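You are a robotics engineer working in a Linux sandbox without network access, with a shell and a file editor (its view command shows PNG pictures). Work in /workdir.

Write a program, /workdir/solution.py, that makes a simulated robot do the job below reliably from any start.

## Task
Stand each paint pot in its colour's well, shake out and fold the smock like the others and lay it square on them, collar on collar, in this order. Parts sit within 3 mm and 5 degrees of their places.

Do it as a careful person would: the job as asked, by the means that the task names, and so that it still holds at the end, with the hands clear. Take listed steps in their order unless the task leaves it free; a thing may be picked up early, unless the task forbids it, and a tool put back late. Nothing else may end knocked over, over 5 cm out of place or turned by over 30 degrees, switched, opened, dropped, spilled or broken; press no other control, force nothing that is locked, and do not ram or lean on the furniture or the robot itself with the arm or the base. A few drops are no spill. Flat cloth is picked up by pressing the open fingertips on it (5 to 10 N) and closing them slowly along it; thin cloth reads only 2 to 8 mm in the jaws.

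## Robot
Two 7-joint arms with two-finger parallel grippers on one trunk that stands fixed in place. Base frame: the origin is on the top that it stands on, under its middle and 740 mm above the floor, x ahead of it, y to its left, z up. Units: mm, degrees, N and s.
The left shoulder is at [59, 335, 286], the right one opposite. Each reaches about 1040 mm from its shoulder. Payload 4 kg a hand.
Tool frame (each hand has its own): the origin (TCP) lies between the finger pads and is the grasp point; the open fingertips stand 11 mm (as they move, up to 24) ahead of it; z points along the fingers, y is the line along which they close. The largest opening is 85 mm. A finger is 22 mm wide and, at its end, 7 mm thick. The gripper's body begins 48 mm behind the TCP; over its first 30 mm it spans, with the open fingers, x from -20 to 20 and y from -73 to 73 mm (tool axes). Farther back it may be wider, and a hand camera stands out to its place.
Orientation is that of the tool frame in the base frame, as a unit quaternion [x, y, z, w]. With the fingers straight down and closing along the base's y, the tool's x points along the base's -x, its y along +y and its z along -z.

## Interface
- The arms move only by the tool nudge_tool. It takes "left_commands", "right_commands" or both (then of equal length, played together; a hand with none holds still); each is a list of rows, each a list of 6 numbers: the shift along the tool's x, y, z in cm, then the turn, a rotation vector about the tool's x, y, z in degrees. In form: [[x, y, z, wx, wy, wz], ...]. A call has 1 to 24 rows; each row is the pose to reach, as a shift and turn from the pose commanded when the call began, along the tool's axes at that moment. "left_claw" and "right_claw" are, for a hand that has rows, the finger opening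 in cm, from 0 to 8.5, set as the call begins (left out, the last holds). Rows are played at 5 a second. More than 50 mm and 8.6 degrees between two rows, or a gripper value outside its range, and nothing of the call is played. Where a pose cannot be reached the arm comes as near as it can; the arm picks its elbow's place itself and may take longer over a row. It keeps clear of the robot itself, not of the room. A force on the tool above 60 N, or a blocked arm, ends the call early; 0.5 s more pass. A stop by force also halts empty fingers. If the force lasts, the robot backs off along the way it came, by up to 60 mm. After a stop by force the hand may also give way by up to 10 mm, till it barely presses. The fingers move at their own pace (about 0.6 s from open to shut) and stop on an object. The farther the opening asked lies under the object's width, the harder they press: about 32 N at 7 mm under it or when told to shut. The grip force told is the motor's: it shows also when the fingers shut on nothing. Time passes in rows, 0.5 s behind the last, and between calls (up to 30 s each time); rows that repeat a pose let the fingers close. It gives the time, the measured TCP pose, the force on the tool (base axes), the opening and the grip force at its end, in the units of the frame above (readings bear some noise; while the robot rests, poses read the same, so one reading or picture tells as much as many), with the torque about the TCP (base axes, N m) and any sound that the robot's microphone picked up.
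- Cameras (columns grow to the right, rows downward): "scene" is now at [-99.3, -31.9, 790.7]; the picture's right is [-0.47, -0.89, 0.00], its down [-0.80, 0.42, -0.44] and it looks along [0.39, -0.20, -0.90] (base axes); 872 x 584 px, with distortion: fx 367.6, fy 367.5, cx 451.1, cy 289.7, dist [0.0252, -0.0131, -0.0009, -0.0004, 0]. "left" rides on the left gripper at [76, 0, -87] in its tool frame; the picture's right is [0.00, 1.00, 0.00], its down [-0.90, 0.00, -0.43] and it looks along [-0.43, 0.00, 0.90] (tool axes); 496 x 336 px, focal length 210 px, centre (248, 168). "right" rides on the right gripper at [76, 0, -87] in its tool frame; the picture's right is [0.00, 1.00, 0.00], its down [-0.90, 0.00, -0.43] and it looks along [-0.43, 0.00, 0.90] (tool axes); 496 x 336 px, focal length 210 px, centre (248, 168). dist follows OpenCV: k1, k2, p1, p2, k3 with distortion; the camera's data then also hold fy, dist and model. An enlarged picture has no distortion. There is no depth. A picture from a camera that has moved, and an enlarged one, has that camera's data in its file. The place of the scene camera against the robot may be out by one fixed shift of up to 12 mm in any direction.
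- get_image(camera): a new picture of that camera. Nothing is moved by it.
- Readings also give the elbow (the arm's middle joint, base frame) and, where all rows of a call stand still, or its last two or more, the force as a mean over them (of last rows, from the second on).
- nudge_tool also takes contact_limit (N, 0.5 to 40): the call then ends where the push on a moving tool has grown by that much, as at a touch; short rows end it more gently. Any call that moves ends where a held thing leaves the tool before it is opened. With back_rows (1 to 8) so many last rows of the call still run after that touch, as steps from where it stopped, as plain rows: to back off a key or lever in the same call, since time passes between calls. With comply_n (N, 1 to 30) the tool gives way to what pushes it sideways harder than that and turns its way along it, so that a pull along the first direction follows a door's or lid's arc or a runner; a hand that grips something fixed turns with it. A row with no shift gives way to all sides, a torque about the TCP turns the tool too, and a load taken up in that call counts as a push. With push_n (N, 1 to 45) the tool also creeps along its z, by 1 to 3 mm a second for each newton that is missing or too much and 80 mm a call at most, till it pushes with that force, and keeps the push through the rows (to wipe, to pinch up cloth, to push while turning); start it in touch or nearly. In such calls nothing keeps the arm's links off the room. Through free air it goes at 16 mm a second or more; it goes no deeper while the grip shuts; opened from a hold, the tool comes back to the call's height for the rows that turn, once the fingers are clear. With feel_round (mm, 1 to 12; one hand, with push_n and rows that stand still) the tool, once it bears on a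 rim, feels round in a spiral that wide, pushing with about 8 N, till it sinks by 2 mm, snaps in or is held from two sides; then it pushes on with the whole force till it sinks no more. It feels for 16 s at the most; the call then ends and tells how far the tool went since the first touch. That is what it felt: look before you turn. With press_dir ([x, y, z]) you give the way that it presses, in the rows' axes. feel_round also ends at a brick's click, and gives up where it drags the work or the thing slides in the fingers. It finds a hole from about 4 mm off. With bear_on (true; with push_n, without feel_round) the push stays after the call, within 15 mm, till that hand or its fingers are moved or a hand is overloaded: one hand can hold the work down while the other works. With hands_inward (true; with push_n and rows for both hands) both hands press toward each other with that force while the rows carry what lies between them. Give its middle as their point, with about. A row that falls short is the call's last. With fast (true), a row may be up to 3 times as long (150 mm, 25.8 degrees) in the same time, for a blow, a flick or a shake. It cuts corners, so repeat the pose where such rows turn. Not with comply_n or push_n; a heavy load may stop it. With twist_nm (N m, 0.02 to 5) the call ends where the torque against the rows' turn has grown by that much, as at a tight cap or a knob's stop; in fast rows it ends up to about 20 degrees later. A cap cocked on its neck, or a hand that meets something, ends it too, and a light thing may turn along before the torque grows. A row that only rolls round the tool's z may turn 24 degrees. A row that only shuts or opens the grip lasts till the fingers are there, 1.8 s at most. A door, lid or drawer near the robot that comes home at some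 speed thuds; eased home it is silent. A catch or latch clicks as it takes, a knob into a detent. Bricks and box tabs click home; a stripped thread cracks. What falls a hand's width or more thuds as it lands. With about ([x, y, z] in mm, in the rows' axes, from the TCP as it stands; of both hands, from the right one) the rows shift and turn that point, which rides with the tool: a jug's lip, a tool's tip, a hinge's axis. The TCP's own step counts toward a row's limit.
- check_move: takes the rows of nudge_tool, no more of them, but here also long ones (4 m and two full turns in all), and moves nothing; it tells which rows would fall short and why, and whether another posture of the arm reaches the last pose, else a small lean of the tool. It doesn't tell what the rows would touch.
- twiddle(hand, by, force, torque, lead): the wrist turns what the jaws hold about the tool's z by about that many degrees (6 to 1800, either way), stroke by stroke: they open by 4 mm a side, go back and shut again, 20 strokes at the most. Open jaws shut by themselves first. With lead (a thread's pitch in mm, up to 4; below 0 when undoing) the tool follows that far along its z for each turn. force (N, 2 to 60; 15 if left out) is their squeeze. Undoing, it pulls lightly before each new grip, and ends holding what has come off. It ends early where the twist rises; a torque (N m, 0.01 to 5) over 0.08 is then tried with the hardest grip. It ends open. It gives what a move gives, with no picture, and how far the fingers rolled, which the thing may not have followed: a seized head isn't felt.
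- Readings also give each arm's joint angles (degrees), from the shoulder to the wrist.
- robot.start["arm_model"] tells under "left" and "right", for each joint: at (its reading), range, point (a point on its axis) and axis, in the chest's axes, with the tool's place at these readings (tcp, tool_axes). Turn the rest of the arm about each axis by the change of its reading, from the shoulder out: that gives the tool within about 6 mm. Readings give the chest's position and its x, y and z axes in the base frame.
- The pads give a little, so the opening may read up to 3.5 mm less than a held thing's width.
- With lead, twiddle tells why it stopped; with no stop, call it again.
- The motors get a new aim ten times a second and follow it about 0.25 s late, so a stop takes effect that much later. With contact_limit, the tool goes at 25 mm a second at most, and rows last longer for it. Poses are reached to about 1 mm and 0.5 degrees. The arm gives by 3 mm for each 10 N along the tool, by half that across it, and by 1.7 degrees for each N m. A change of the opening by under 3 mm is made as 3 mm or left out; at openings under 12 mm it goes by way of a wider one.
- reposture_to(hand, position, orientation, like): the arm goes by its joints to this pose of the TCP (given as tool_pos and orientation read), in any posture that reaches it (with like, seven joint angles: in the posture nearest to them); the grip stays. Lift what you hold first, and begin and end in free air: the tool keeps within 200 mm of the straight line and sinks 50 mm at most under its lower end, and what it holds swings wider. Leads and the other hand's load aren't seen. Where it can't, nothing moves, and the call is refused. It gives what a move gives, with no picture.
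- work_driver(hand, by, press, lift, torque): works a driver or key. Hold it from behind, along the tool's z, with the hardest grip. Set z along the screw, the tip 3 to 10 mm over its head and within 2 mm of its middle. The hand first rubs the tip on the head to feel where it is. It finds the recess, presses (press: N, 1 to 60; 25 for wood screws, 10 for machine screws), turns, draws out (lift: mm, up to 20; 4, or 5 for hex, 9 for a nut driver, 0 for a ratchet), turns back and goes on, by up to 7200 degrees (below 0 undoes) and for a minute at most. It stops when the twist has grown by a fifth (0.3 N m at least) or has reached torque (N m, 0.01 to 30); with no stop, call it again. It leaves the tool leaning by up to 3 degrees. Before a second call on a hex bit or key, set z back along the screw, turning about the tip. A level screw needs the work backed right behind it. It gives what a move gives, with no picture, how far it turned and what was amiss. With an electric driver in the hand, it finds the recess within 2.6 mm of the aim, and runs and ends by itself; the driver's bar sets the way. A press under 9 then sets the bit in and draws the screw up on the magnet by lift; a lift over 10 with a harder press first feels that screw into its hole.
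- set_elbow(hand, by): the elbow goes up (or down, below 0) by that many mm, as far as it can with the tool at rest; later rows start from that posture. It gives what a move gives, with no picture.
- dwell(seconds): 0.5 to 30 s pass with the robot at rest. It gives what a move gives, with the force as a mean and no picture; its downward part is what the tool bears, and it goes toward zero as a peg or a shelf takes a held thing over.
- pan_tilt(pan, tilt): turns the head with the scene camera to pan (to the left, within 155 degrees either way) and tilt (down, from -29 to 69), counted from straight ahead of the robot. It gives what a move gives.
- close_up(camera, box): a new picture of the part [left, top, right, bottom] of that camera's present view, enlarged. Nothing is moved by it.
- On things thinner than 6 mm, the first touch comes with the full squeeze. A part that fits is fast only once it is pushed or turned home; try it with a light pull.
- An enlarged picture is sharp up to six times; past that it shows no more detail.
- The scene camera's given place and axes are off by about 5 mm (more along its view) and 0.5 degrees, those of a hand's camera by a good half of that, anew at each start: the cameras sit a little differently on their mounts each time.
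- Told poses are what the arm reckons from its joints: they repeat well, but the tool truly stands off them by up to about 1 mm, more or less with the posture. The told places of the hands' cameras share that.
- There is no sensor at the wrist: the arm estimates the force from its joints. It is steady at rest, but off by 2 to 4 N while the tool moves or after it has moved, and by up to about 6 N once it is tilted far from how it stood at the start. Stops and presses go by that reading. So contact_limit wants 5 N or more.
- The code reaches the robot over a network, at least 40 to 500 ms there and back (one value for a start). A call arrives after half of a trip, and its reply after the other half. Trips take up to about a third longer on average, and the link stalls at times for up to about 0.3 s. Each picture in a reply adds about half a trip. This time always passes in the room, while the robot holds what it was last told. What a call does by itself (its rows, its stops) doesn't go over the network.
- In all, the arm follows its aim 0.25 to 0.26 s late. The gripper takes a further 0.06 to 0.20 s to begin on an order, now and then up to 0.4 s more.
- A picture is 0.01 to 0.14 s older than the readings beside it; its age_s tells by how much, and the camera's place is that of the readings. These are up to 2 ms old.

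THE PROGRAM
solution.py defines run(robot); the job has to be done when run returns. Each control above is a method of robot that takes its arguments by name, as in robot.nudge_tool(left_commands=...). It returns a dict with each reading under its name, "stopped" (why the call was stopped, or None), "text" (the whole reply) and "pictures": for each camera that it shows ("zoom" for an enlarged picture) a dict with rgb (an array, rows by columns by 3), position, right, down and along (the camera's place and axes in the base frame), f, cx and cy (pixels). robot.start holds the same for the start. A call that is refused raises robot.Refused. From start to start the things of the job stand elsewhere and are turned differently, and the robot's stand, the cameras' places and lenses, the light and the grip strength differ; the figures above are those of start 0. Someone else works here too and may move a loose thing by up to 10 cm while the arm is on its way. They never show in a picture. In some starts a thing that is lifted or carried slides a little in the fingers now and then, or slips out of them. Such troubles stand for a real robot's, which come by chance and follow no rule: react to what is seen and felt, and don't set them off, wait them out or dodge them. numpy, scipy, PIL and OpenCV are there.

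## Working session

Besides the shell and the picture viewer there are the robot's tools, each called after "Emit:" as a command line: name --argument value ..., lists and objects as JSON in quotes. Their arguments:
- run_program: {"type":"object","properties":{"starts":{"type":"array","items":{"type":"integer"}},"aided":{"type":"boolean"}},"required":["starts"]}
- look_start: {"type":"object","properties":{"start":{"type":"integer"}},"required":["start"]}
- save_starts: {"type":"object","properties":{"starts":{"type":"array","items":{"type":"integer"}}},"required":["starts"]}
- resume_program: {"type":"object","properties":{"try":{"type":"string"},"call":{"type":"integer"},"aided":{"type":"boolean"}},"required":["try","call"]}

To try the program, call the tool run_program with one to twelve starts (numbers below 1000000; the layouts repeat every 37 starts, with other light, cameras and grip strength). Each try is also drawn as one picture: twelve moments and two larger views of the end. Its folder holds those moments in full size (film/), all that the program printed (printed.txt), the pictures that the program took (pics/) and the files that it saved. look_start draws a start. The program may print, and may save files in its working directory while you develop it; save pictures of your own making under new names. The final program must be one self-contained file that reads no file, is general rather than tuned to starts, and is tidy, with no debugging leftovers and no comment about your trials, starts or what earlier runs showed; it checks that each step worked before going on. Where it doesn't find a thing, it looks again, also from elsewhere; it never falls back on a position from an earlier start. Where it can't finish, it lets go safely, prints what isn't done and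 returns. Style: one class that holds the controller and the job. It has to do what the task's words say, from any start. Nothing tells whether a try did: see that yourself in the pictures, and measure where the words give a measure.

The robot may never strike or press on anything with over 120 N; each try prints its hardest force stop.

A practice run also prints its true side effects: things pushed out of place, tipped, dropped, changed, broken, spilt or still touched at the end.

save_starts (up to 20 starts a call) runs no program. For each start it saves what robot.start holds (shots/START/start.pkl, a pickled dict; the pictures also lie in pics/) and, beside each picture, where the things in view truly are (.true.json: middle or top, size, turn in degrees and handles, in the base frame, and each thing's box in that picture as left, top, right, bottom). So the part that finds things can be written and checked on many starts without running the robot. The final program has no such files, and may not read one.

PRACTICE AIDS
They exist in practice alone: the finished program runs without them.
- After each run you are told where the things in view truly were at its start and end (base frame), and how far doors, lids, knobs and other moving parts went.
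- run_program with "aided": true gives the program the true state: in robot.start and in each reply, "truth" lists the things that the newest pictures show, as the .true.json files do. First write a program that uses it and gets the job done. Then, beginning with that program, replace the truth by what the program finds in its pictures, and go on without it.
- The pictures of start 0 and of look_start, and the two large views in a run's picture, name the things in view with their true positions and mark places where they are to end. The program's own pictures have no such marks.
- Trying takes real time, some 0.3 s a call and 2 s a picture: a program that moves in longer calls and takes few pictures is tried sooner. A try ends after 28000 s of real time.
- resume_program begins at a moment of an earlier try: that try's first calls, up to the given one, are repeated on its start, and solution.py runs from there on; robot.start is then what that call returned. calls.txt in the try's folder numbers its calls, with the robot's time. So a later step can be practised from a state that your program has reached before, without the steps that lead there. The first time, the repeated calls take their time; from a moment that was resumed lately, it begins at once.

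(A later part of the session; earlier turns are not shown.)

```bash
cd /workdir && wc -l src/*.py && cat src/d_cloth.py
```

```text
  386 src/a_head.py
  304 src/b_core.py
  403 src/c_pots.py
  508 src/d_cloth.py
    9 src/z_note.py
 1610 total

    # ---------------------------------------------------------------- finding the smocks

    def overlook(self, point, yaw=0):
        """A close view of what lies round a point, from straight above with the right hand's camera."""
        self.park('left')
        self.travel('right', self.view_pose('right', np.r_[point, 0], 560, bearing(self.forward) + yaw), 85, 200)
        return self.look('right')

    def cloth_patches(self, picture, height, pile=None):
        """Plane points, where the picture shows the table off the holder and a pile, and the patches of cloth there."""
        points = grid(picture['position'], 520, 3)
        tones = sample(picture, lifted(points, height))
        known = np.isfinite(tones[..., 0]) & self.on_table(points, 2) & (self.off_holder(points) > 9)
        if pile is not None:
            known &= outside(points, pile, FOLDED) > 20
        cloth = tidy(tidy(yellow(tones) & known, 0, 1), 3, 1)
        return points, known, [patch for patch in blobs(cloth) if patch.sum() > 250]

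    def find_pile(self):
        """Finds the pile's middle and the heading of its collars; true if found."""
        places = [self.holder() + self.spot(80, aside) for aside in (-730, -560, -880)]
        for place in places if self.pile is None else [self.pile[:2]] + places:
            picture = self.overlook(place, -90)
            points, _, patches = self.cloth_patches(picture, PILE_TOP)
            self.keep('pile', picture, centre=place, z=PILE_TOP)
            for patch in patches + [part for patch in patches for part in blobs(tidy(patch, 0, 15))]:
                middle, size, angle = cv2.minAreaRect(points[patch].astype(np.float32))
                if (patch.sum() * 9 > 0.85 * np.prod(size) and norm(np.sort(size) - FOLDED - 10) < 45
                        and (self.smock is None or norm(self.smock - middle) > 100)):
                    frames = [np.r_[middle, wrap(angle + 90 * (size[1] > size[0]) + turn)] for turn in (0, 180)]
                    if self.pile is None:
                        zoom = self.enlarge('right', picture, np.r_[middle, PILE_TOP], 140)
                        frame = max(frames, key=lambda frame: seams(zoom, frame))
                    else:
                        frame = min(frames, key=lambda frame: abs(wrap(frame[2] - self.pile[2])))
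                    # The thin neck hardly shows, so the middle is measured from the fold.
                    self.pile = np.r_[placed([0, np.clip(FOLDED[1] - 4 - max(size), 0, 12) / 2], frame), frame[2]]
                    self.note('pile', self.pile, size)
                    return True
        return False

    def bench(self):
        """The free stretch of table between the pots and the pile: its left and right end and its depth."""
        corners = placed(grid((0, 0), 1, 2).reshape(-1, 2) * (FOLDED / 2 + 20), self.pile)
        depth = self.far - self.shoulder['right'][:2] @ self.forward - 88
        return self.holder() @ self.leftward - 105, (corners @ self.leftward).max(), depth

    def find_smock(self, height=8):
        """The points of the loose smock, those of its outline, and the picture of it; None if not found."""
        left, right, _ = self.bench()
        bench = self.spot(self.far - 210, (left + right) / 2)
        places = [self.smock, self.pile[:2] - 300 * self.forward, bench, bench - 300 * self.forward, self.lane()]
        for point in [place for place in places if place is not None]:
            for _ in range(3):
                behind = abs(wrap(bearing(point - self.shoulder['right'][:2]) - bearing(self.forward))) > 70
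                picture = self.overlook(point, -90 * behind)
                points, known, patches = self.cloth_patches(picture, height, self.pile)
                if not patches:
                    break
                self.smock = points[patches[0]].mean(0)
                if norm(self.smock - point) < 90:
                    self.keep('smock', picture, pile=self.pile, centre=self.smock, z=height)
                    return points[patches[0]], outline_of(points, known, patches[0]), picture
                point = self.smock
        return None

    def folded_to(self, length, height):
        """Points, frame (at the left end) and size of the smock if it is an oblong of this length, else None."""
        found = self.find_smock(height)
        if not found:
            return None
        cells = found[0]
        frame, size = boxed(cells, bearing(-self.leftward))
        bulge, fill = abs(local(cells, frame)[:, 0]).max() - size[0] / 2, len(cells) * 9 / np.prod(size)
        self.note('folded', frame, size, 'neck %.0f bulge %.0f fill %.2f' % (local(neck_middle(cells, frame, -1), frame)[0], bulge, fill))
        square = (abs(size - [PACKAGE[0], length]) < [19, 22]).all() and bulge < 17 and fill > 0.83
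        return (cells, frame, size) if square else None

    def lies_square(self, leeway):
        """Whether the smock on the pile is smooth, keeps to the pile's edges and has its collar on theirs."""
        picture = self.overlook(self.pile[:2], -90)
        top = PILE_TOP + 17
        points, _, patches = self.cloth_patches(picture, top)
        self.keep('final', picture, centre=self.pile[:2], z=PILE_TOP + 17, reach=180)
        if not patches:
            return False
        cells = points[patches[0]]
        edges = sides(local(cells, self.pile), range(-85, 100, 5))
        neck, clearness = find_collar(picture, self.pile, top)
        flaws = np.r_[outside(cells, self.pile, FOLDED).max() - 19, (edges - np.median(edges, 0)).max() - 11,
                      abs(neck - [0, NECK_ON_PILE]) - 21, 2 * wrinkles(patch_tones(picture, self.pile, [0, -15], [68, 50], top)) - 16]
        self.note('overhang', np.r_[local(cells, self.pile).max(0), -local(cells, self.pile).min(0)] - np.tile(FOLDED / 2, 2), 'neck', neck, round(clearness, 1), flaws)
        return clearness > 1.5 and (flaws < leeway).all()

    # ---------------------------------------------------------------- handling cloth

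    def pinch_is_free(self, p):
        """Whether the open hand at a pose keeps clear of the pots, their holder, the pile and the wall."""
        points = hand_points(p, 45)
        holder = np.maximum(self.off_holder(points[:, :2]), points[:, 2] - HOLDER_TOP).min()
        pile = np.maximum(outside(points[:, :2], self.pile, PILE_BOARD), points[:, 2] - PILE_TOP).min()
        return min(self.room(p, 45, None) - 8, holder - 3, pile - 3, self.wall_room(p)) > 0

    def pinch_poses(self, hand, point, closing, later=(np.zeros(6),)):
        """Costs and poses for a pinch with the jaws closing about along a heading.

        The wrist must be able to follow some later shifts and turns, each with its lean.
        """
        options = []
        for twist, side, pitch in itertools.product(range(-60, 61, 15), (90, -90), range(-32, 33, 8)):
            p = pose(point, point[2], closing + twist + side, heading(closing + twist + side) * pitch)
            roll = self.posture(hand, p)[3]
            rolls = [roll + q[3] + wrap(self.posture(hand, np.r_[p[:4], 0, 0] + q)[3] - roll - q[3]) for q in later]
            if abs(roll) < 140 and np.abs(rolls).max() < 155:
                if self.in_reach(hand, p) and self.in_reach(hand, p + [0, 0, 40, 0, 0, 0]) and self.pinch_is_free(p):
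                    options.append((abs(twist) / 15 + abs(pitch) / 10 + abs(roll) / 200 + heading(p[3]) @ self.leftward / 2, p))
        return options

    def pinch_at(self, grips, opening):
        """Pinches with each hand at its grip (the arguments of pinch_poses); true if all hold."""
        choices = itertools.product(*(self.pinch_poses(h, *grip) for h, grip in grips.items()))
        for choice in sorted(choices, key=lambda choice: sum(cost for cost, _ in choice))[:4000]:
            poses = {h: p for h, (_, p) in zip(grips, choice)}
            if len(poses) == 1 or self.gap(poses) > ARM_GAP:
                self.note('pinch', poses)
                if self.pinch(poses, opening):
                    return True
                break
        self.put_down()
        return False

    def pinch(self, poses, opening):
        """Presses open fingertips on the cloth and shuts them; true if each hand has some."""
        ways = {}
        for hand, p in poses.items():
            self.raise_elbow(hand)
            here = self.where(hand)
            ways[hand] = [pose(here, max(here[2], 130), here[3], here[4:]), pose(p, 130, p[3], p[4:]), p + [0, 0, 22, 0, 0, 0]]
        if not self.move(ways, dict.fromkeys(poses, opening)):
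            return False
        self.move(poses, step=8, contact_limit=10)
        for _ in range(5):
            self.grip(dict.fromkeys(poses), 3, push_n=7)
            if min(self.state[h + '_wrist_force'][2] for h in poses) > 4:
                break
        self.grip(dict.fromkeys(poses, 0), 2, push_n=7)
        return self.holds_cloth(*poses)

    def holds_cloth(self, *hands):
        return all(0.9 < self.width(hand) < 25 for hand in hands)

    def release(self, way=np.zeros(2)):
        """Lets the cloth go, strokes its end down along a way and lifts the hands off it."""
        hands = [h for h in HANDS if self.width(h) < 25]
        if hands:
            self.grip(dict.fromkeys(hands, 30), 2)
            steps = [np.r_[way * length, rise, 0, 0, 0] for length, rise in ((30, 4), (40, 30), (40, 110))]
            self.move({h: list(self.where(h) + steps) for h in hands}, step=28)

    def put_down(self, way=np.zeros(2)):
        """Lets the cloth go; if it is still up in the air, it is first laid on the bench."""
        high = [h for h in HANDS if self.holds_cloth(h) and self.where(h)[2] > 130]
        if high:
            for hand in set(HANDS) - set(high):
                self.park(hand)
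            left, _, depth = self.bench()
            here = np.mean([self.where(h)[:3] for h in high], 0)
            marks = [np.r_[self.spot(self.far - back, left - 230), z] for back, z in ((80, max(here[2], 300)), (min(depth, 320), 70))]
            self.move({h: [self.where(h) + np.r_[mark - here, 0, 0, 0] for mark in marks] for h in high})
            self.smock = self.spot(self.far - 200, left - 230)
        self.release(way)

    def carry(self, ahead, heights, span, middle, yaws, lean=0):
        """Poses of both hands, this far apart along the table, at their places past its edge and their heights."""
        ahead, heights = np.broadcast_to(ahead, 2), np.broadcast_to(heights, 2)
        return {h: pose(self.spot(self.far + ahead[i], middle + (0.5 - i) * span), heights[i], yaws[i], lean * self.forward)
                for i, h in enumerate(HANDS)}

    def follow(self, stations, **options):
        return self.move({h: [station[h] for station in stations] for h in HANDS}, **options)

    # ---------------------------------------------------------------- shaking out

    def tip_grip(self, hand, cells, origin, size=30):
        """The pinch at the cloth's farthest tip from a point, of those that a hand can reach."""
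        for cell in cells[np.argsort(-norm(cells - origin))[::max(25, len(cells) // 60)]]:
            tip = cells[norm(cells - cell) < size].mean(0)
            grip = lifted(tip, 7), bearing(tip - origin) + 90
            if self.on_table(tip, 12) and self.pinch_poses(hand, *grip):
                break
        return {hand: grip}

    def take_ends(self, grip, middle):
        """Lifts the smock off its middle by one grip, trails it and takes its farthest tip as well; true if both hold."""
        left, _, _ = self.bench()
        if not self.pinch_at(grip, 45):
            return False
        base, along = self.shoulder['right'][:2], bearing(self.forward)
        start = self.spot(self.far - 90, left + 65)
        way = [pose(middle, self.where('right')[2] + 300, self.where('right')[3])]
        for angle in np.linspace(bearing(middle - base), bearing(start - base), 4)[:-1]:
            way.append(pose(base + heading(angle) * np.clip(norm(middle - base), 380, 500), 620, angle))
        self.move({'right': way + [pose(start, 600, along - 30)]})
        self.move({'right': [pose(start, 400, along - 60), pose(self.spot(self.far - 150, left - 455), 200, along - 90)]})
        self.smock = self.spot(self.far - 150, left - 200)
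        if self.holds_cloth('right'):
            self.travel('left', self.view_pose('left', np.r_[self.spot(self.far - 140, left - 110), 0], 450, along - 90), 85)
            picture = self.look('left')
            self.keep('tail', picture, pile=self.pile, centre=self.smock, cam='left')
            points, _, patches = self.cloth_patches(picture, 8, self.pile)
            if patches:
                return self.pinch_at(self.tip_grip('left', points[patches[0]], self.where('right')[:2]), 45)
        self.put_down()
        return False

    def shake_out(self, middle, rise, longest):
        """Lifts the smock past the table's edge, pulls it taut and shakes it; gives the span and yaws, or None."""
        first, second = (self.where(h) for h in HANDS)
        turn = wrap(bearing(self.leftward) - bearing(first[:2] - second[:2]))
        yaws = [first[3] + turn, second[3] + turn]
        span = norm(first[:3] - second[:3]) - 15
        self.move({h: pose(p, max(p[2], 150), p[3]) for h, p in zip(HANDS, (first, second))})
        for ahead, height in ((-60, 400), (55, 420)):
            if not self.holds_cloth(*HANDS):
                return None
            self.follow([self.carry(ahead, height + rise, span, middle, yaws)])
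        self.follow([self.carry(55, 420 + rise, longest, middle, yaws)], step=6, contact_limit=5)
        span = norm(self.where('left')[:2] - self.where('right')[:2]) - 10
        self.follow([self.carry(55, 420 + rise, span, middle, yaws)])
        self.note('span', span)
        if self.holds_cloth(*HANDS):
            swings = [np.r_[self.forward * 55, -25, 0, 0, 0], np.r_[self.forward * -25, 15, 0, 0, 0]]
            self.play({h: [self.where(h) + s for s in swings * 3] + [self.where(h)] * 5 for h in HANDS}, fast=True)
        return (span, yaws) if self.holds_cloth(*HANDS) else None

    def lay_open(self):
        """Shakes out the smock that both hands hold by its ends and draws it in over the table's edge."""
        left, right, depth = self.bench()
        middle = left - 255
        held = self.shake_out(middle, np.zeros(2), 540)
        if held:
            span, yaws = held
            end = -min(depth, 360)
            short = min(span, left - right - 30)
            self.follow([self.carry(40, 230, span, middle, yaws), self.carry(-170, 200, span, middle, yaws),
                         self.carry(end + 20, 70, span, middle, yaws),
                         self.carry(end, 14, short, min(middle + (span - short) / 2, left - 15 - short / 2), yaws)], step=35)
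            self.smock = self.spot(self.far - 190, middle)
        self.put_down()

    def side_grips(self, cells, frame, side):
        """The pinches at one side's hem corner and on top of its sleeve."""
        flat = local(cells, frame) * [side, 1]
        corner = flat[((flat @ [1, -1]) - 3 * np.maximum(norm(flat - HALF_OUTLINE[1]) - 50, 0)).argmax()]
        corner = placed(flat[norm(flat - corner) < 28].mean(0) * [side, 1], frame)
        normal = heading(55)
        for lateral in range(SLEEVE_GRIP, 140, -5):
            seam = np.array([lateral, np.interp(lateral, *HALF_OUTLINE[[5, 4]].T)])
            strip = flat[(abs((flat - seam) @ across(normal)) < 5) & (norm(flat - seam) < 40)]
            seam = placed((seam + (((strip - seam) @ normal).max(initial=-40) - 8) * normal) * [side, 1], frame)
            if self.on_table(seam, 22):
                break
        return {'left': (lifted(corner, 7), frame[2] - 90 * side), 'right': (lifted(seam, 7), frame[2] - 55 * side)}

    def lay_side(self, frame):
        """Shakes out the smock that is held by one side, draws it in over the table's edge and folds that side in.

        True if the whole length of that side was stretched between the hands.
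        """
        left, right, depth = self.bench()
        rise = np.array([22, abs(local(self.where('right')[:2], frame)[0]) - 138])
        middle = np.clip(right + 251, left - 205, left - 183)
        held = self.shake_out(middle, rise, 370)
        if held:
            span, yaws = held[0] - 16, held[1]
            fold = max(-355, -depth)
            self.follow([self.carry(40, 230 + rise, span, middle, yaws), self.carry(-170, 200 + rise, span, middle, yaws),
                         self.carry(fold, 95 + 1.3 * rise, span, middle, yaws)], step=35)
            landing = fold + 38 + rise
            self.follow([self.carry(fold, 48 + rise, span, middle, yaws, -5),
                         self.carry(landing - 15, 32 + rise / 3, span, middle, yaws, -28),
                         self.carry(landing, 18, span, middle, yaws, -35)], step=18)
            self.smock = self.spot(self.far + fold + 150, middle - 40)
        taut = bool(held) and held[0] > 349 and self.holds_cloth(*HANDS)
        self.put_down(self.forward)
        return taut

    # ---------------------------------------------------------------- folding

    def fold_over(self, frame, goal, line, height):
        """Draws the pinched smock from its frame to another and folds what is held over a line; true if both hands held on.

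        The line (offset, heading) is given in the smock's frame.
        """
        ways = {}
        for hand in HANDS:
            here = self.where(hand)
            grip = local(here[:2], frame)
            start, end = placed([grip, mirrored(grip, *line)[0]], goal)
            way, yaw = end - start, here[3] + wrap(goal[2] - frame[2])
            ways[hand] = [pose(0.9 * here[:2] + 0.1 * start, 35, here[3], here[4:]), pose(start, 35, yaw)]
            ways[hand] += [pose(start + share * way, height + rise * norm(way) / 2, yaw, -lean * way / norm(way))
                           for share, rise, lean in ((0.2, 0.5, 0), (0.5, 0.7, 10), (0.8, 0.4, 28), (1, 0, 35))]
        self.move({h: poses[:2] for h, poses in ways.items()}, step=30)
        self.move({h: poses[2:] for h, poses in ways.items()}, step=22)
        held = self.holds_cloth(*HANDS)
        self.release(way / norm(way))
        return held

    def lane(self):
        """Where the collar end is to lie when the smock is folded: between the holder and the table's edge."""
        ahead = self.far - 118
        shoulder = self.shoulder['left'][:2]
        return self.spot(ahead, shoulder @ self.leftward - np.sqrt(595 ** 2 - (ahead - shoulder @ self.forward) ** 2))

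    def fold_far_side(self, frame, crease, neck):
        """Folds in the held side of a smock whose near side is folded in, and draws it in line with the lane."""
        taper = np.degrees((np.clip(2 * neck + 14, PACKAGE[0] - 2, PACKAGE[0] + 12) - HEM_WIDTH) / 2 / 340)
        hem = frame[:2] - (mirrored(frame[:2], *crease)[1] + HEM_WIDTH / 2) * heading(crease[1])
        goal = np.r_[hem + self.forward * ((self.lane() - hem) @ self.forward), bearing(-self.leftward)]
        self.smock = placed([0, PACKAGE[1]], goal)
        return self.fold_over(np.r_[hem, crease[1] + 90 + taper], goal, (HEM_WIDTH / 2 + 11, 180 + taper), 18)

    def fold_sides(self):
        """Shakes the smock out and lays it anew till it is flat and face down, then folds its sides in; true if done."""
        taut, misses = False, 0
        for turn in range(18):
            found = self.find_smock()
            if not found:
                return False
            self.memo()
            cells, outline, picture = found
            frame, crease, misfit = fit_smock(outline, straight_side(cells, bearing(-self.forward)))
            side = min((1, -1), key=lambda s: mirrored(placed([[160 * s, 0], [190 * s, 338]], frame), *crease)[1].max())
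            hem, neck = -mirrored(np.array([placed([0, 25], frame), neck_middle(cells, frame, side)]), *crease)[1]
            tucked = max(norm(cells - tip).min() for tip in placed(HALF_OUTLINE[6] * [[1, 1], [-1, 1]], frame))
            body = patch_tones(picture, frame, [70 * side, 135], [60, 95], 8)
            flaws = np.array([misfit - 5, abs(hem - 79) - 14, abs(neck - 85) - 11, tucked - 14, wrinkles(body) - 5.5])
            self.note('fit', frame, np.array(crease), 'misfit %.1f hem %.0f neck %.0f area %.0f' % (misfit, hem, neck, len(cells) * .09), flaws, paint(body).sum() > 35, taut)
            spread = misfit < 8 and len(cells) * 9 > 60000
            if not spread or misses > 1 or heading(frame[2]) @ self.leftward > 0:
                origin = cells.mean(0) + 300 * spread * -heading(frame[2])
                taut = False
                held = self.take_ends(self.tip_grip('right', cells, origin, 32 + 10 * misses), cells.mean(0))
                if held:
                    self.lay_open()
            else:
                held = self.pinch_at(self.side_grips(cells, frame, side), 30)
                neat = (flaws < turn * np.array([0.1, 0.6, 0.6, 1, 0.25])).all()
                if held and taut and neat and paint(body).sum() < 35:
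                    return self.fold_far_side(frame, crease, neck)
                taut = self.lay_side(frame) if held else taut
            misses = 0 if held else misses + 1
        return False

    def end_grips(self, cells, frame, height, later):
        """The pinches at both corners of a folded smock's end (the frame's origin); the left hand takes the far one."""
        flat = local(cells, frame)
        edges = np.percentile(flat[flat[:, 1] < 40, 0], [3, 97])
        corners = edges.mean() + np.clip(np.ptp(edges) / 2 - 4, 66, 72) * np.array([-1, 1])
        points = placed([[side, flat[abs(flat[:, 0] - side) < 8, 1].min(initial=20) + 8] for side in corners], frame)
        points = sorted(points, key=lambda point: -point @ self.forward)
        return {h: (lifted(point, height), frame[2], later) for h, point in zip(HANDS, points)}

    def fold_hem(self):
        """Draws the strip into the lane and folds its hem up toward the collar; true if done."""
        for _ in range(3):
            strip = self.folded_to(HALF_OUTLINE[:, 1].max(), 8)
            if not strip:
                return False
            self.memo()
            cells, frame, size = strip
            if not abs(local(neck_middle(cells, frame, -1), frame)[0]) < 20:
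                return False
            goal = np.r_[self.lane() + size[1] * self.leftward, bearing(-self.leftward)]
            crease = size[1] - PACKAGE[1] - 14
            later = [pose(placed([0, along], goal) - frame[:2], 0, 0, lean * self.leftward) for along, lean in ((0, 0), (2 * crease, 35))]
            if self.pinch_at(self.end_grips(cells, frame, 10, later), 30):
                self.smock = self.lane() + self.leftward * PACKAGE[1] / 2
                return self.fold_over(frame, goal, (crease, 90), 26)
        return False

    # ---------------------------------------------------------------- piling

    def push_board(self, goal, side, gap):
        """Pushes the pile's board toward a frame by a long edge, going down this far behind it.

        Both open fingers push, which steers it. Where that is out of reach, the shut fingers push it a short way.
        """
        def behind(frame, distance, z):
            way = side * heading(frame[2] + 90)
            return pose(frame[:2] - way * (PILE_BOARD[0] / 2 + 11 + distance), z, bearing(-way), lean * way)

        opening, low = 85, -9
        for lean in (8, 0, -8):
            if self.in_reach('right', behind(self.pile, gap, 20)):
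                break
        else:
            opening, low, goal = 0, 8, np.r_[placed([-110 * side, 0], self.pile), self.pile[2]]
        self.travel('right', behind(self.pile, gap, 130), opening, 170)
        self.move({'right': behind(self.pile, gap, low + 30)}, step=22, contact_limit=15)
        if self.move({'right': behind(self.pile, gap, low)}, step=8, contact_limit=10):
            frames = steered(self.pile, goal, side)
            self.move({'right': [behind(frame, 0, low) for frame in frames]}, step=17)
            self.pile = frames[-1]
        self.move({'right': [behind(self.pile, gap, self.where('right')[2] + 3), behind(self.pile, gap + 15, 170)]})

    def slide_pile(self, goal):
        """Slides the pile on its board along the table to a frame; true if it is seen there."""
        side = np.sign((goal[:2] - self.pile[:2]) @ heading(self.pile[2] + 90))
        for gap in (15, 15, 15, 6, 24):
            if side * (goal[:2] - self.pile[:2]) @ heading(goal[2] + 90) < 25:
                break
            self.push_board(goal, side, gap)
            if not self.find_pile():
                return False
        return abs(local(self.pile[:2], goal)[0]) < 35 and abs(wrap(self.pile[2] - goal[2])) < 22

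    def landing(self, frame, size):
        """Where the pile is to stand for both hands to reach it, beside the folded smock."""
        aside = min(placed([0, size[1]], frame) @ self.leftward - 140, self.holder() @ self.leftward - 265)
        ahead = max(self.pile[:2] @ self.forward, self.shoulder['right'][:2] @ self.forward + 280)
        return np.r_[self.spot(min(ahead, self.far - 135), aside), bearing(-self.forward)]

    def turn_onto_pile(self, frame, size, turn):
        """Lifts the smock that is held by its fold (the frame's origin), turns it and draws it onto the pile."""
        first = {h: self.where(h) for h in HANDS}
        span = norm(first['left'][:2] - first['right'][:2]) + 2

        def station(middle, z, angle, lean=0):
            return {h: pose(middle + side * span / 2 * heading(frame[2] + 90 + angle), z, first[h][3] + angle * (1 - 30 / turn),
                            lean * heading(frame[2] + angle)) for h, side in zip(HANDS, (1, -1))}

        outward = -heading(self.pile[2])
        top, near, end = placed([0, 140], frame), self.pile[:2] - 150 * outward, size[1] / 2 - 33
        lift = [station(placed([0, along], frame), z, 0) for along, z in ((25, 70), (70, 150), (130, 230), (140, 300))]
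        swing = [station(top + share * (near - top), 305, turn * min(1, 1.5 * share)) for share in (1 / 3, 2 / 3, 1)]
        lay = [station(self.pile[:2] + along * outward, PILE_TOP + z, turn, lean) for along, z, lean in (
            (-150, size[1] - 30, 0), (-105, size[1] - 35, 0), (end - 115, 140, 0), (end - 55, 90, 12), (end - 15, 45, 25), (end, 20, 30))]
        self.follow(lift + swing, step=42)
        self.follow(lay, step=26)
        held = self.holds_cloth(*HANDS)
        self.release(outward)
        self.smock = None
        return held

    def stack(self, leeway):
        """Lays the folded smock on the pile, which stands beside it; true if it lies square there."""
        for _ in range(3):
            package = self.folded_to(PACKAGE[1], 28)
            if not package:
                return False
            self.memo()
            cells, frame, size = package
            turn = wrap(self.pile[2] - frame[2] + 180)
            later = [pose(placed([0, 60], self.pile) - frame[:2], 0, turn - 30)]
            if self.pinch_at(self.end_grips(cells, frame, 20, later), 45):
                return self.turn_onto_pile(frame, size, turn) and self.lies_square(leeway)
        return False

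    def take_off_pile(self):
        """Takes the smock back from the pile, unless most of it is seen beside it."""
        for _ in range(3):
            found = self.find_smock()
            if found and len(found[0]) * 9 > 15000:
                return
            middle = placed([0, 40], self.pile)
            if self.take_ends({'right': (lifted(middle, PILE_TOP + 15), self.pile[2])}, middle):
                self.lay_open()
                return

    def put_smock_away(self):
        """Shakes out, folds and piles the smock, anew if it comes out untidy; gives what isn't done."""
        if not self.find_pile():
            return ['the pile was not found, so the smock is not folded']
        home = self.pile
        for attempt in range(ATTEMPTS):
            if attempt:
                self.take_off_pile()
            package = self.fold_sides() and self.fold_hem() and self.folded_to(PACKAGE[1], 28)
            stacked = package and self.find_pile() and self.slide_pile(self.landing(*package[1:])) and self.stack(attempt)
            self.memo()
            self.slide_pile(home)
            away = norm(self.pile[:2] - home[:2])
            if stacked or away > 80:
                break
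        return ['the smock does not lie neatly folded on the pile'] * (not stacked) + ['the pile is out of place'] * int(away > 50)

    # ---------------------------------------------------------------- the job

    def run(self):
        if not self.survey():
            print('Not done: the table and the wells were not found, so nothing was moved.')
            return
        for hand in HANDS:
            self.unwind(hand)
        self.find_wall(self.look('left'))
        self.note('wall', self.left, self.holder() @ self.leftward + 530)
        undone = ['the smock is not folded']
        if all(self.calibrate(hand) or self.calibrate(hand) for hand in HANDS) and self.stand_pots():
            undone = self.put_smock_away()
            if self.check_wells(COLOURS):
                self.stand_pots()
        undone += [f'the {colour} pot is not in its well' for colour in COLOURS if colour not in self.seated]
        for hand in HANDS:
            self.park(hand)
        print(f'Not done: {"; ".join(undone)}.' if undone else 'Done.')
```

```bash
cd /workdir && cat src/a_head.py
```

```text
"""Stand the paint pots in their wells, then shake out, fold and stack the smock.

Lengths are in mm and angles in degrees, in the robot's base frame. A hand pose is
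[x, y, z, yaw, lean x, lean y]: the point of the shut fingertips, the heading of the
camera side with the fingers down, and the way the fingers then swing from the vertical.
"""
import itertools

import cv2
import numpy as np
from scipy.interpolate import CubicHermiteSpline
from scipy.optimize import least_squares
from scipy.spatial.transform import Rotation

HANDS = ('left', 'right')
OTHER = {'left': 'right', 'right': 'left'}

# The robot
UPPER_ARM, FOREARM, WRIST_TO_TIP, TCP_TO_TIP, PAD_TO_TIP = 421, 314, 334, 24, 12
CAMERA_FROM_TIP = np.array([76., 0., -111.])
HAND_BALLS = np.array([[0, 0, -20, 22], [0, 0, -60, 40], [0, 0, -110, 42], [72, 0, -111, 32], [45, 0, -160, 50]])
ARM_RADIUS, ARM_GAP = 48, 45
CLEAR_ROWS = 0.57   # share of a hand camera's rows that the fingers never cover

# The pots and their holder
COLOURS = ('red', 'orange', 'green', 'blue', 'black')
POT_RADIUS, POT_HEIGHT, LID_RADIUS, LID_HEIGHT = 17.5, 45, 18.7, 10.5
HOLE_RADIUS, RING_RADIUS, BOARD_TOP, WELL_FLOOR, HOLDER_TOP = 18.2, 24, 9, 17.5, 27
HOLDER = np.array([176, 120])
PAD_HEIGHT = 39     # where the pads grip a standing pot, over its foot
CARRY_HEIGHT = 105

# The smocks. Points on one are given from the middle of its hem: to the side, then toward the collar.
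HALF_OUTLINE = np.array([[0, 0], [160, 0], [158, 255], [190, 228], [245, 300], [140, 373], [52, 422], [0, 412]])
FOLDED, PILE_BOARD, PILE_TOP, NECK_ON_PILE = np.array([189, 229]), np.array([220, 270]), 51, 107
PACKAGE = np.array([180, 211])  # the size to fold to: it spreads to that of the others when it is laid on them
HEM_WIDTH = 158     # the hem is folded narrower, so that it stays hidden under the top layer
ATTEMPTS = 4
NECK_HALF_WIDTH = 47
SLEEVE_GRIP = 195   # how far to the side a sleeve is pinched


def heading(angle):
    return np.array([np.cos(np.radians(angle)), np.sin(np.radians(angle))])


def bearing(vector):
    return np.degrees(np.arctan2(vector[1], vector[0]))


def wrap(angle):
    return (angle + 180) % 360 - 180


def across(vector):
    return np.array([-vector[1], vector[0]])


def norm(vector):
    return np.linalg.norm(vector, axis=-1)


def placed(points, frame):
    """Plane points from a frame [x, y, heading], whose second axis has that heading, in the base frame."""
    return frame[:2] + np.asarray(points) @ [heading(frame[2] - 90), heading(frame[2])]


def local(points, frame):
    return (points - frame[:2]) @ np.array([heading(frame[2] - 90), heading(frame[2])]).T


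def pose(point, z, yaw, lean=(0, 0)):
    return np.array([point[0], point[1], z, yaw, lean[0], lean[1]], float)


def swing(lean):
    return Rotation.from_rotvec([lean[1], -lean[0], 0], degrees=True).as_matrix()


def axes(p):
    """The tool's axes at a pose, as the columns of a matrix."""
    c, s = heading(p[3])
    return swing(p[4:]) @ np.array([[c, s, 0], [s, -c, 0], [0, 0, -1]])


def pose_of(tip, frame):
    """The pose with these tool axes and this fingertip point."""
    flat = norm(frame[:2, 2])
    lean = frame[:2, 2] / max(flat, 1e-9) * np.degrees(np.arctan2(flat, -frame[2, 2]))
    return pose(tip, tip[2], bearing(swing(lean).T @ frame[:, 0]), lean)


def hand_points(p, opening):
    """The points that stand out most on a hand with this opening."""
    half = opening / 2
    points = [[x, side * y, z] for side in (-1, 1) for x, y, z in (
        (-11, half + 3, -1), (11, half + 3, -1), (0, half + 14, -9), (-11, half + 14, -9), (11, half + 14, -9),
        (0, half + 22, -35), (-14, half + 32, -48), (14, half + 32, -48), (0, 60, -72),
        (95, 20, -99), (60, 20, -99), (-55, 20, -106), (80, 45, -150))]
    return p[:3] + points @ axes(p).T


def outside(points, frame, size):
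    """How far plane points lie outside an oblong about a frame's origin."""
    return (abs(local(points, frame)) - size / 2).max(-1)


def lifted(points, z):
    points = np.asarray(points, float)
    return np.concatenate([points, np.full(points.shape[:-1] + (1,), float(z))], -1)


def project(picture, points):
    """Pixel places of points in space; far outside the picture for those it can't show."""
    rays = np.asarray(points, float) - picture['position']
    depth = np.maximum(rays @ picture['along'], 1e-3)
    x, y = rays @ picture['right'] / depth, rays @ picture['down'] / depth
    r2 = np.minimum(x * x + y * y, 3)
    k1, k2, p1, p2, k3 = picture.get('dist', np.zeros(5))
    gain = 1 + k1 * r2 + k2 * r2 ** 2 + k3 * r2 ** 3
    x, y = np.clip(x, -5, 5), np.clip(y, -5, 5)
    x, y = x * gain + 2 * p1 * x * y + p2 * (r2 + 2 * x * x), y * gain + p1 * (r2 + 2 * y * y) + 2 * p2 * x * y
    return np.stack([picture['cx'] + picture['f'] * x, picture['cy'] + picture.get('fy', picture['f']) * y], -1)


def sample(picture, points):
    """Colours at a grid of points in space, with the table's colour as 1; NaN where unseen."""
    uv = project(picture, points).astype(np.float32)
    return cv2.remap(picture['tones'], uv[..., 0], uv[..., 1], cv2.INTER_LINEAR,
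                     borderMode=cv2.BORDER_CONSTANT, borderValue=(np.nan,) * 3)


def grid(centre, reach, step):
    """A square grid of plane points; x grows with the row and y with the column."""
    line = np.arange(-reach, reach + step / 2, step)
    return np.stack(np.meshgrid(centre[0] + line, centre[1] + line, indexing='ij'), -1)


def coloured(tones, name):
    """Mask of the samples that have a material's colour."""
    r, g, b = np.moveaxis(tones, -1, 0)
    if name == 'red':
        return (g < 0.5 * r) & (b < 0.55 * r) & (b > 0.7 * g) & (r > 0.35)
    if name == 'orange':
        return (g < 0.64 * r) & (b < 0.34 * r) & (b < 0.68 * g) & (r > 0.45)
    if name == 'green':
        return (r < 0.82 * g) & (b < 0.8 * g) & (g > 0.2)
    if name == 'blue':
        return (r < 0.72 * b) & (g < 0.76 * b) & (b > 0.35)
    if name == 'black':
        return (r < 0.58) & (g < 0.48) & (b < 0.52) & (np.ptp(tones, axis=-1) < 0.16)
    if name == 'beech':
        return (g > 0.53 * r) & (g < 0.72 * r) & (b >= 0.34 * r) & (b < 0.58 * r) & (r > 0.7)
    if name == 'wood':
        return (g > 0.53 * r) & (g < 0.88 * r) & (b >= 0.34 * r) & (b < 0.78 * r)
    return (abs(r - g) < 0.04 * g) & (abs(b - g) < 0.08 * g) & (g > 0.45)


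def painted(tones, colour):
    """Whether samples of a pot show this colour and no other; glare may hide black."""
    return all((coloured(tones, name).mean() > 0.25) == (name == colour) for name in COLOURS if name != 'black')


def disc(radius):
    line = np.arange(-int(radius), int(radius) + 1)
    return (np.hypot(line[:, None], line) <= radius).astype(np.uint8)


def tidy(mask, close, opening):
    """Bridges gaps and drops specks of these radii (in cells)."""
    mask = cv2.morphologyEx(mask.astype(np.uint8), cv2.MORPH_CLOSE, disc(close))
    return cv2.morphologyEx(mask, cv2.MORPH_OPEN, disc(opening)) > 0


def yellow(tones):
    """Mask of the cloth in a grid of colours; against wood it has to be the stronger in colour."""
    r, g, b = np.moveaxis(tones, -1, 0)
    strength = 1 - 2 * b / (r + g + 1e-3)
    wood = cv2.dilate(tidy((strength > 0.16) & (strength < 0.45), 0, 3).astype(np.uint8), disc(3))
    return (strength > 0.31 + 0.16 * wood) & (g > 0.64 * r) & (g < 0.98 * r) & (r > 0.2)


def blobs(mask):
    """The connected parts of a mask, with their holes filled, the largest first."""
    outlines = cv2.findContours(mask.astype(np.uint8), cv2.RETR_EXTERNAL, cv2.CHAIN_APPROX_NONE)[0]
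    outlines = sorted(outlines, key=cv2.contourArea, reverse=True)[:8]
    return [cv2.drawContours(np.zeros(mask.shape, np.uint8), [o], 0, 1, -1) > 0 for o in outlines]


def rim(mask):
    return mask & (cv2.erode(mask.astype(np.uint8), disc(1)) == 0)


def climb(score, starts, steps, halvings=4):
    """The best of some rows of parameters, improved in ever smaller steps, and its score."""
    starts = np.asarray(starts, float)
    best = starts[score(starts).argmax()]
    moves = np.array(list(itertools.product((0, -1, 1), repeat=len(best)))) * steps
    for _ in range(60):
        scores = score(best + moves)
        best = best + moves[scores.argmax()]
        if scores.argmax() == 0:
            moves, halvings = moves / 2, halvings - 1
            if halvings < 0:
                break
    return best, scores.max()


def contrast(picture, points, normals, palest=np.inf):
    """How clearly the picture shows an edge along each row of points in space, where the inside isn't too pale."""
    steps = [norm(np.log((sample(picture, points + gap * normals) + 0.05)
                         / (sample(picture, points - gap * normals) + 0.05))) for gap in (0.4, 1, 2.5)]
    inside = sample(picture, points - 1.5 * normals).min(-1) < palest
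    return (inside * np.tanh(np.nan_to_num(steps) * 1.5)).mean((0, 2))


def fit_circle(picture, guess, reach, radii, free_height=False):
    """Middle and contrast of level circles about one point within reach of a guess."""
    normals = np.tile(lifted(heading(np.arange(0, 360, 7.5)).T, 0), (len(radii), 1))
    outline = np.repeat(radii, 48)[:, None] * normals
    return climb(lambda middles: contrast(picture, middles[:, None] + outline, normals),
                 lifted(grid(guess, reach, 1).reshape(-1, 2), guess[2]), [0.5, 0.5, 4 * free_height])


def fit_held_pot(picture, foot, frame):
    """Shift (along x and z of a frame) from its expected foot, and contrast, of a pot that is gripped along y."""
    lid, base = (lifted(heading(angles).T, 0) for angles in (np.r_[130:231:5], np.r_[-50:51:5]))
    outline = np.vstack([LID_RADIUS * lid + [0, 0, POT_HEIGHT - 0.5], POT_RADIUS * base + [0, 0, 0.5]]) @ frame.T
    normals = np.vstack([lid, base]) @ frame.T

    def score(shifts):
        points = foot + (shifts @ frame[:, ::2].T)[:, None] + outline
        return contrast(picture, points, normals, 0.6) - abs(shifts) @ [1 / 100, 1 / 45]

    return climb(score, list(itertools.product(range(-9, 10), range(-14, 10))), [0.5, 0.5])


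def fit_lying_pot(picture, guess):
    """Middle, heading of the lid and contrast of a lying pot that is seen from above."""
    along = np.linspace(-POT_HEIGHT / 2 + 2, POT_HEIGHT / 2 - 1.5, 16)
    radii = np.where(along > POT_HEIGHT / 2 - LID_HEIGHT, LID_RADIUS, POT_RADIUS)
    arc = heading(np.linspace(25, 155, 8)).T
    outline = np.vstack([np.c_[along, side * radii, 0 * along + 2, np.tile([0, side, 0], (16, 1))] for side in (-1, 1)]
                        + [np.c_[np.full(8, end * POT_HEIGHT / 2), radius * arc, np.tile([end, 0, 0], (8, 1))]
                           for end, radius in ((-1, POT_RADIUS - 1), (1, LID_RADIUS - 1))])

    def score(pots):
        turns = Rotation.from_euler('z', pots[:, 3:], degrees=True).as_matrix().transpose(0, 2, 1)
        return contrast(picture, pots[:, None, :3] + outline[:, :3] @ turns, outline[:, 3:] @ turns)

    starts = [[*point, LID_RADIUS, angle] for point in grid(guess, 6, 3).reshape(-1, 2) for angle in range(0, 180, 9)]
    first = climb(score, starts, [1, 1, 3, 3])
    return max(first, climb(score, [first[0] + [0, 0, 0, 180]], [1, 1, 3, 3]), key=lambda fit: fit[1])


def smock_distance(points):
    """How far points in a smock's own frame lie outside (or, below 0, inside) its flat outline."""
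    points = np.stack([abs(points[..., 0]), points[..., 1]], -1)[..., None, :]
    starts, edges = HALF_OUTLINE[:-1], np.diff(HALF_OUTLINE, axis=0)
    offsets = points - starts
    shares = np.clip((offsets * edges).sum(-1) / (edges ** 2).sum(-1), 0, 1)
    rising = offsets[..., 1] / np.where(edges[:, 1], edges[:, 1], 1e-9)
    crossings = ((rising >= 0) & (rising < 1) & (rising * edges[:, 0] > offsets[..., 0])).sum(-1)
    return norm(offsets - shares[..., None] * edges).min(-1) * (1 - 2 * (crossings % 2))


def mirrored(points, offset, angle):
    """Plane points mirrored in the line that lies this far along a heading, and their distance past it."""
    normal = np.moveaxis(heading(angle), 0, -1)
    past = (points * normal).sum(-1) - offset
    return points - 2 * past[..., None] * normal, past


def fit_smock(outline, crease):
    """Fits a smock with one fold to outline points; gives its frame, the fold (offset, heading) and the misfit."""
    middle = outline.mean(0)
    outline = outline[::max(1, len(outline) // 110)] - middle
    distances = smock_distance(grid((0, 230), 600, 3)).astype(np.float32)

    def score(shapes):
        x, y, turn, offset, angle = shapes.T[..., None]
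        images, past = mirrored(outline, offset, angle)
        c, s = heading(turn)
        layers = []
        for dx, dy in ((p[..., 0] - x, p[..., 1] - y) for p in (outline, images)):
            row, column = (((600 + d) / 3).astype(np.float32) for d in (dx * s - dy * c, dx * c + dy * s))
            layers.append(cv2.remap(distances, column, row, cv2.INTER_LINEAR, borderMode=cv2.BORDER_REPLICATE))
        return -np.minimum(abs(np.maximum(np.minimum(*layers), past)), 22).mean(-1)

    fits = []
    offset, angle = crease[0] - middle @ heading(crease[1]), crease[1]
    for sector in range(0, 360, 60):
        starts = [[*(heading(angle) * (offset - depth) + heading(angle + 90) * aside), turn, offset, angle]
                  for turn in range(sector, sector + 60, 6) for depth in range(0, 240, 15) for aside in range(-60, 61, 20)]
        fits.append(climb(score, starts, [6, 6, 3, 4, 2], 2))
    (x, y, turn, offset, angle), fit = max(fits, key=lambda fit: fit[1])
    return np.r_[middle + [x, y] - 230 * heading(turn), turn], (offset + middle @ heading(angle), angle), -fit


def straight_side(cells, rough):
    """Offset and heading of the side of a patch that faces about along a heading."""
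    angles = rough + np.arange(-12, 12.1, 0.5)
    angle = angles[np.percentile((cells - cells.mean(0)) @ heading(angles), 99, axis=0).argmin()]
    return (cells @ heading(angle)).max(), angle


def outline_of(points, known, cloth):
    """The points round a patch, but for those where it goes on out of sight."""
    row, column = cv2.findContours(cloth.astype(np.uint8), cv2.RETR_EXTERNAL, cv2.CHAIN_APPROX_NONE)[0][0][:, 0, ::-1].T
    clear = cv2.erode(known.astype(np.uint8), disc(2))[row, column] > 0
    return points[row[clear], column[clear]]


def neck_middle(cells, frame, side):
    """The middle of the neck of a smock that lies along a frame, told by the neck's tip on one side."""
    flat = local(cells, frame) * [side, 1] - [NECK_HALF_WIDTH, 0]
    flat = flat[abs(flat[:, 0]) < 32]
    return placed(flat[flat[:, 1] > flat[:, 1].max() - 4].mean(0) * [side, 1], frame) if len(flat) else frame[:2] + np.nan


def seams(picture, frame):
    """How much a folded smock shows of the dark lines of a neckband at the end that its frame points to."""
    tones = sample(picture, lifted(placed(grid((0, 0), 45, 1) * [1, 0.6] + [0, 68], frame), PILE_TOP))
    light = cv2.blur(np.nan_to_num(tones[..., 0]), (1, 5))
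    lines = cv2.morphologyEx(light, cv2.MORPH_BLACKHAT, np.ones((1, 13), np.uint8))
    plain = cv2.erode(yellow(tones).astype(np.uint8), disc(6))
    return (plain * lines).mean()


def find_collar(picture, frame, height):
    """Where in its frame a folded smock's neck lies, by the dark arc of the front seam, and how clear that is."""
    arc = 58 * heading(np.linspace(200, 340, 29)).T
    necks = grid((0, NECK_ON_PILE), 60, 2).reshape(-1, 2)
    inner, seam, outer = (
        np.log(np.nan_to_num(sample(picture, lifted(placed(necks[:, None] + scale * arc, frame), height))[..., 0], nan=1) + 0.05)
        for scale in (0.9, 1, 1.1))
    darkness = 100 * np.clip(np.minimum(inner, outer) - seam, -0.05, 0.1).mean(1)
    return necks[darkness.argmax()], darkness.max()


def patch_tones(picture, frame, middle, reach, height):
    """Colours over an oblong that is given in a frame."""
    return sample(picture, lifted(placed(grid((0, 0), 1, 1 / 30) * reach + middle, frame), height))


def paint(tones):
    """Mask of the paint spots, which only a smock's front has."""
    r, g, b = np.moveaxis(tones, -1, 0)
    return (g < 0.62 * r) | (g > r) | (b > 0.62 * g)


def wrinkles(tones):
    """How strongly creases shade the cloth, in percent."""
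    light = np.log(np.nan_to_num(tones[..., 0], nan=1) + 0.02)
    light[cv2.dilate(paint(tones).astype(np.uint8), disc(4)) > 0] = np.median(light)
    return 100 * np.percentile(abs(cv2.GaussianBlur(light, (0, 0), 1.5) - cv2.GaussianBlur(light, (0, 0), 6)), 98)


def steered(first, last, side):
    """Frames that take a board, pushed square on a long edge, as near to a frame as gentle bends allow."""
    way = last[:2] - first[:2]
    normals = [side * heading(frame[2] + 90) for frame in (first, last)]
    straight, length = bearing(sum(normals)), norm(way)
    end = first[:2] + length * heading(straight + np.clip(wrap(bearing(way) - straight), -length / 45, length / 45))
    curve = CubicHermiteSpline([0, 1], [first[:2], end], length * np.array(normals))
    return [np.r_[curve(share), wrap(bearing(side * curve(share, 1)) - 90)] for share in np.linspace(0, 1, int(length / 48) + 2)]


def sides(flat, rows):
    """How far a patch, given in its own frame, reaches to either side at some distances along it."""
    rows = [flat[abs(flat[:, 1] - along) < 3, 0] for along in rows]
    return np.array([[row.max(initial=0), -row.min(initial=0)] for row in rows])


def boxed(cells, rough):
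    """The frame (at the middle of its low end, about along a heading) and the width and length of an oblong patch."""
    frame = np.r_[cells.mean(0), rough]
    for _ in range(3):
        flat = local(cells, frame)
        rows = np.linspace(*np.percentile(flat[:, 1], [8, 85]), 20)
        slope, middle = np.polyfit(rows, sides(flat, rows) @ [0.5, -0.5], 1)
        frame = np.r_[placed([middle, 0], frame), frame[2] - np.degrees(np.arctan(slope))]
    flat = local(cells, frame)
    end = flat[abs(flat[:, 0]) < 20, 1].min(initial=0)
    size = np.ptp(np.percentile(flat[:, 0], [2, 98])) / 0.96, flat[:, 1].max() - end
    return np.r_[placed([0, end], frame), frame[2]], np.array(size)
```

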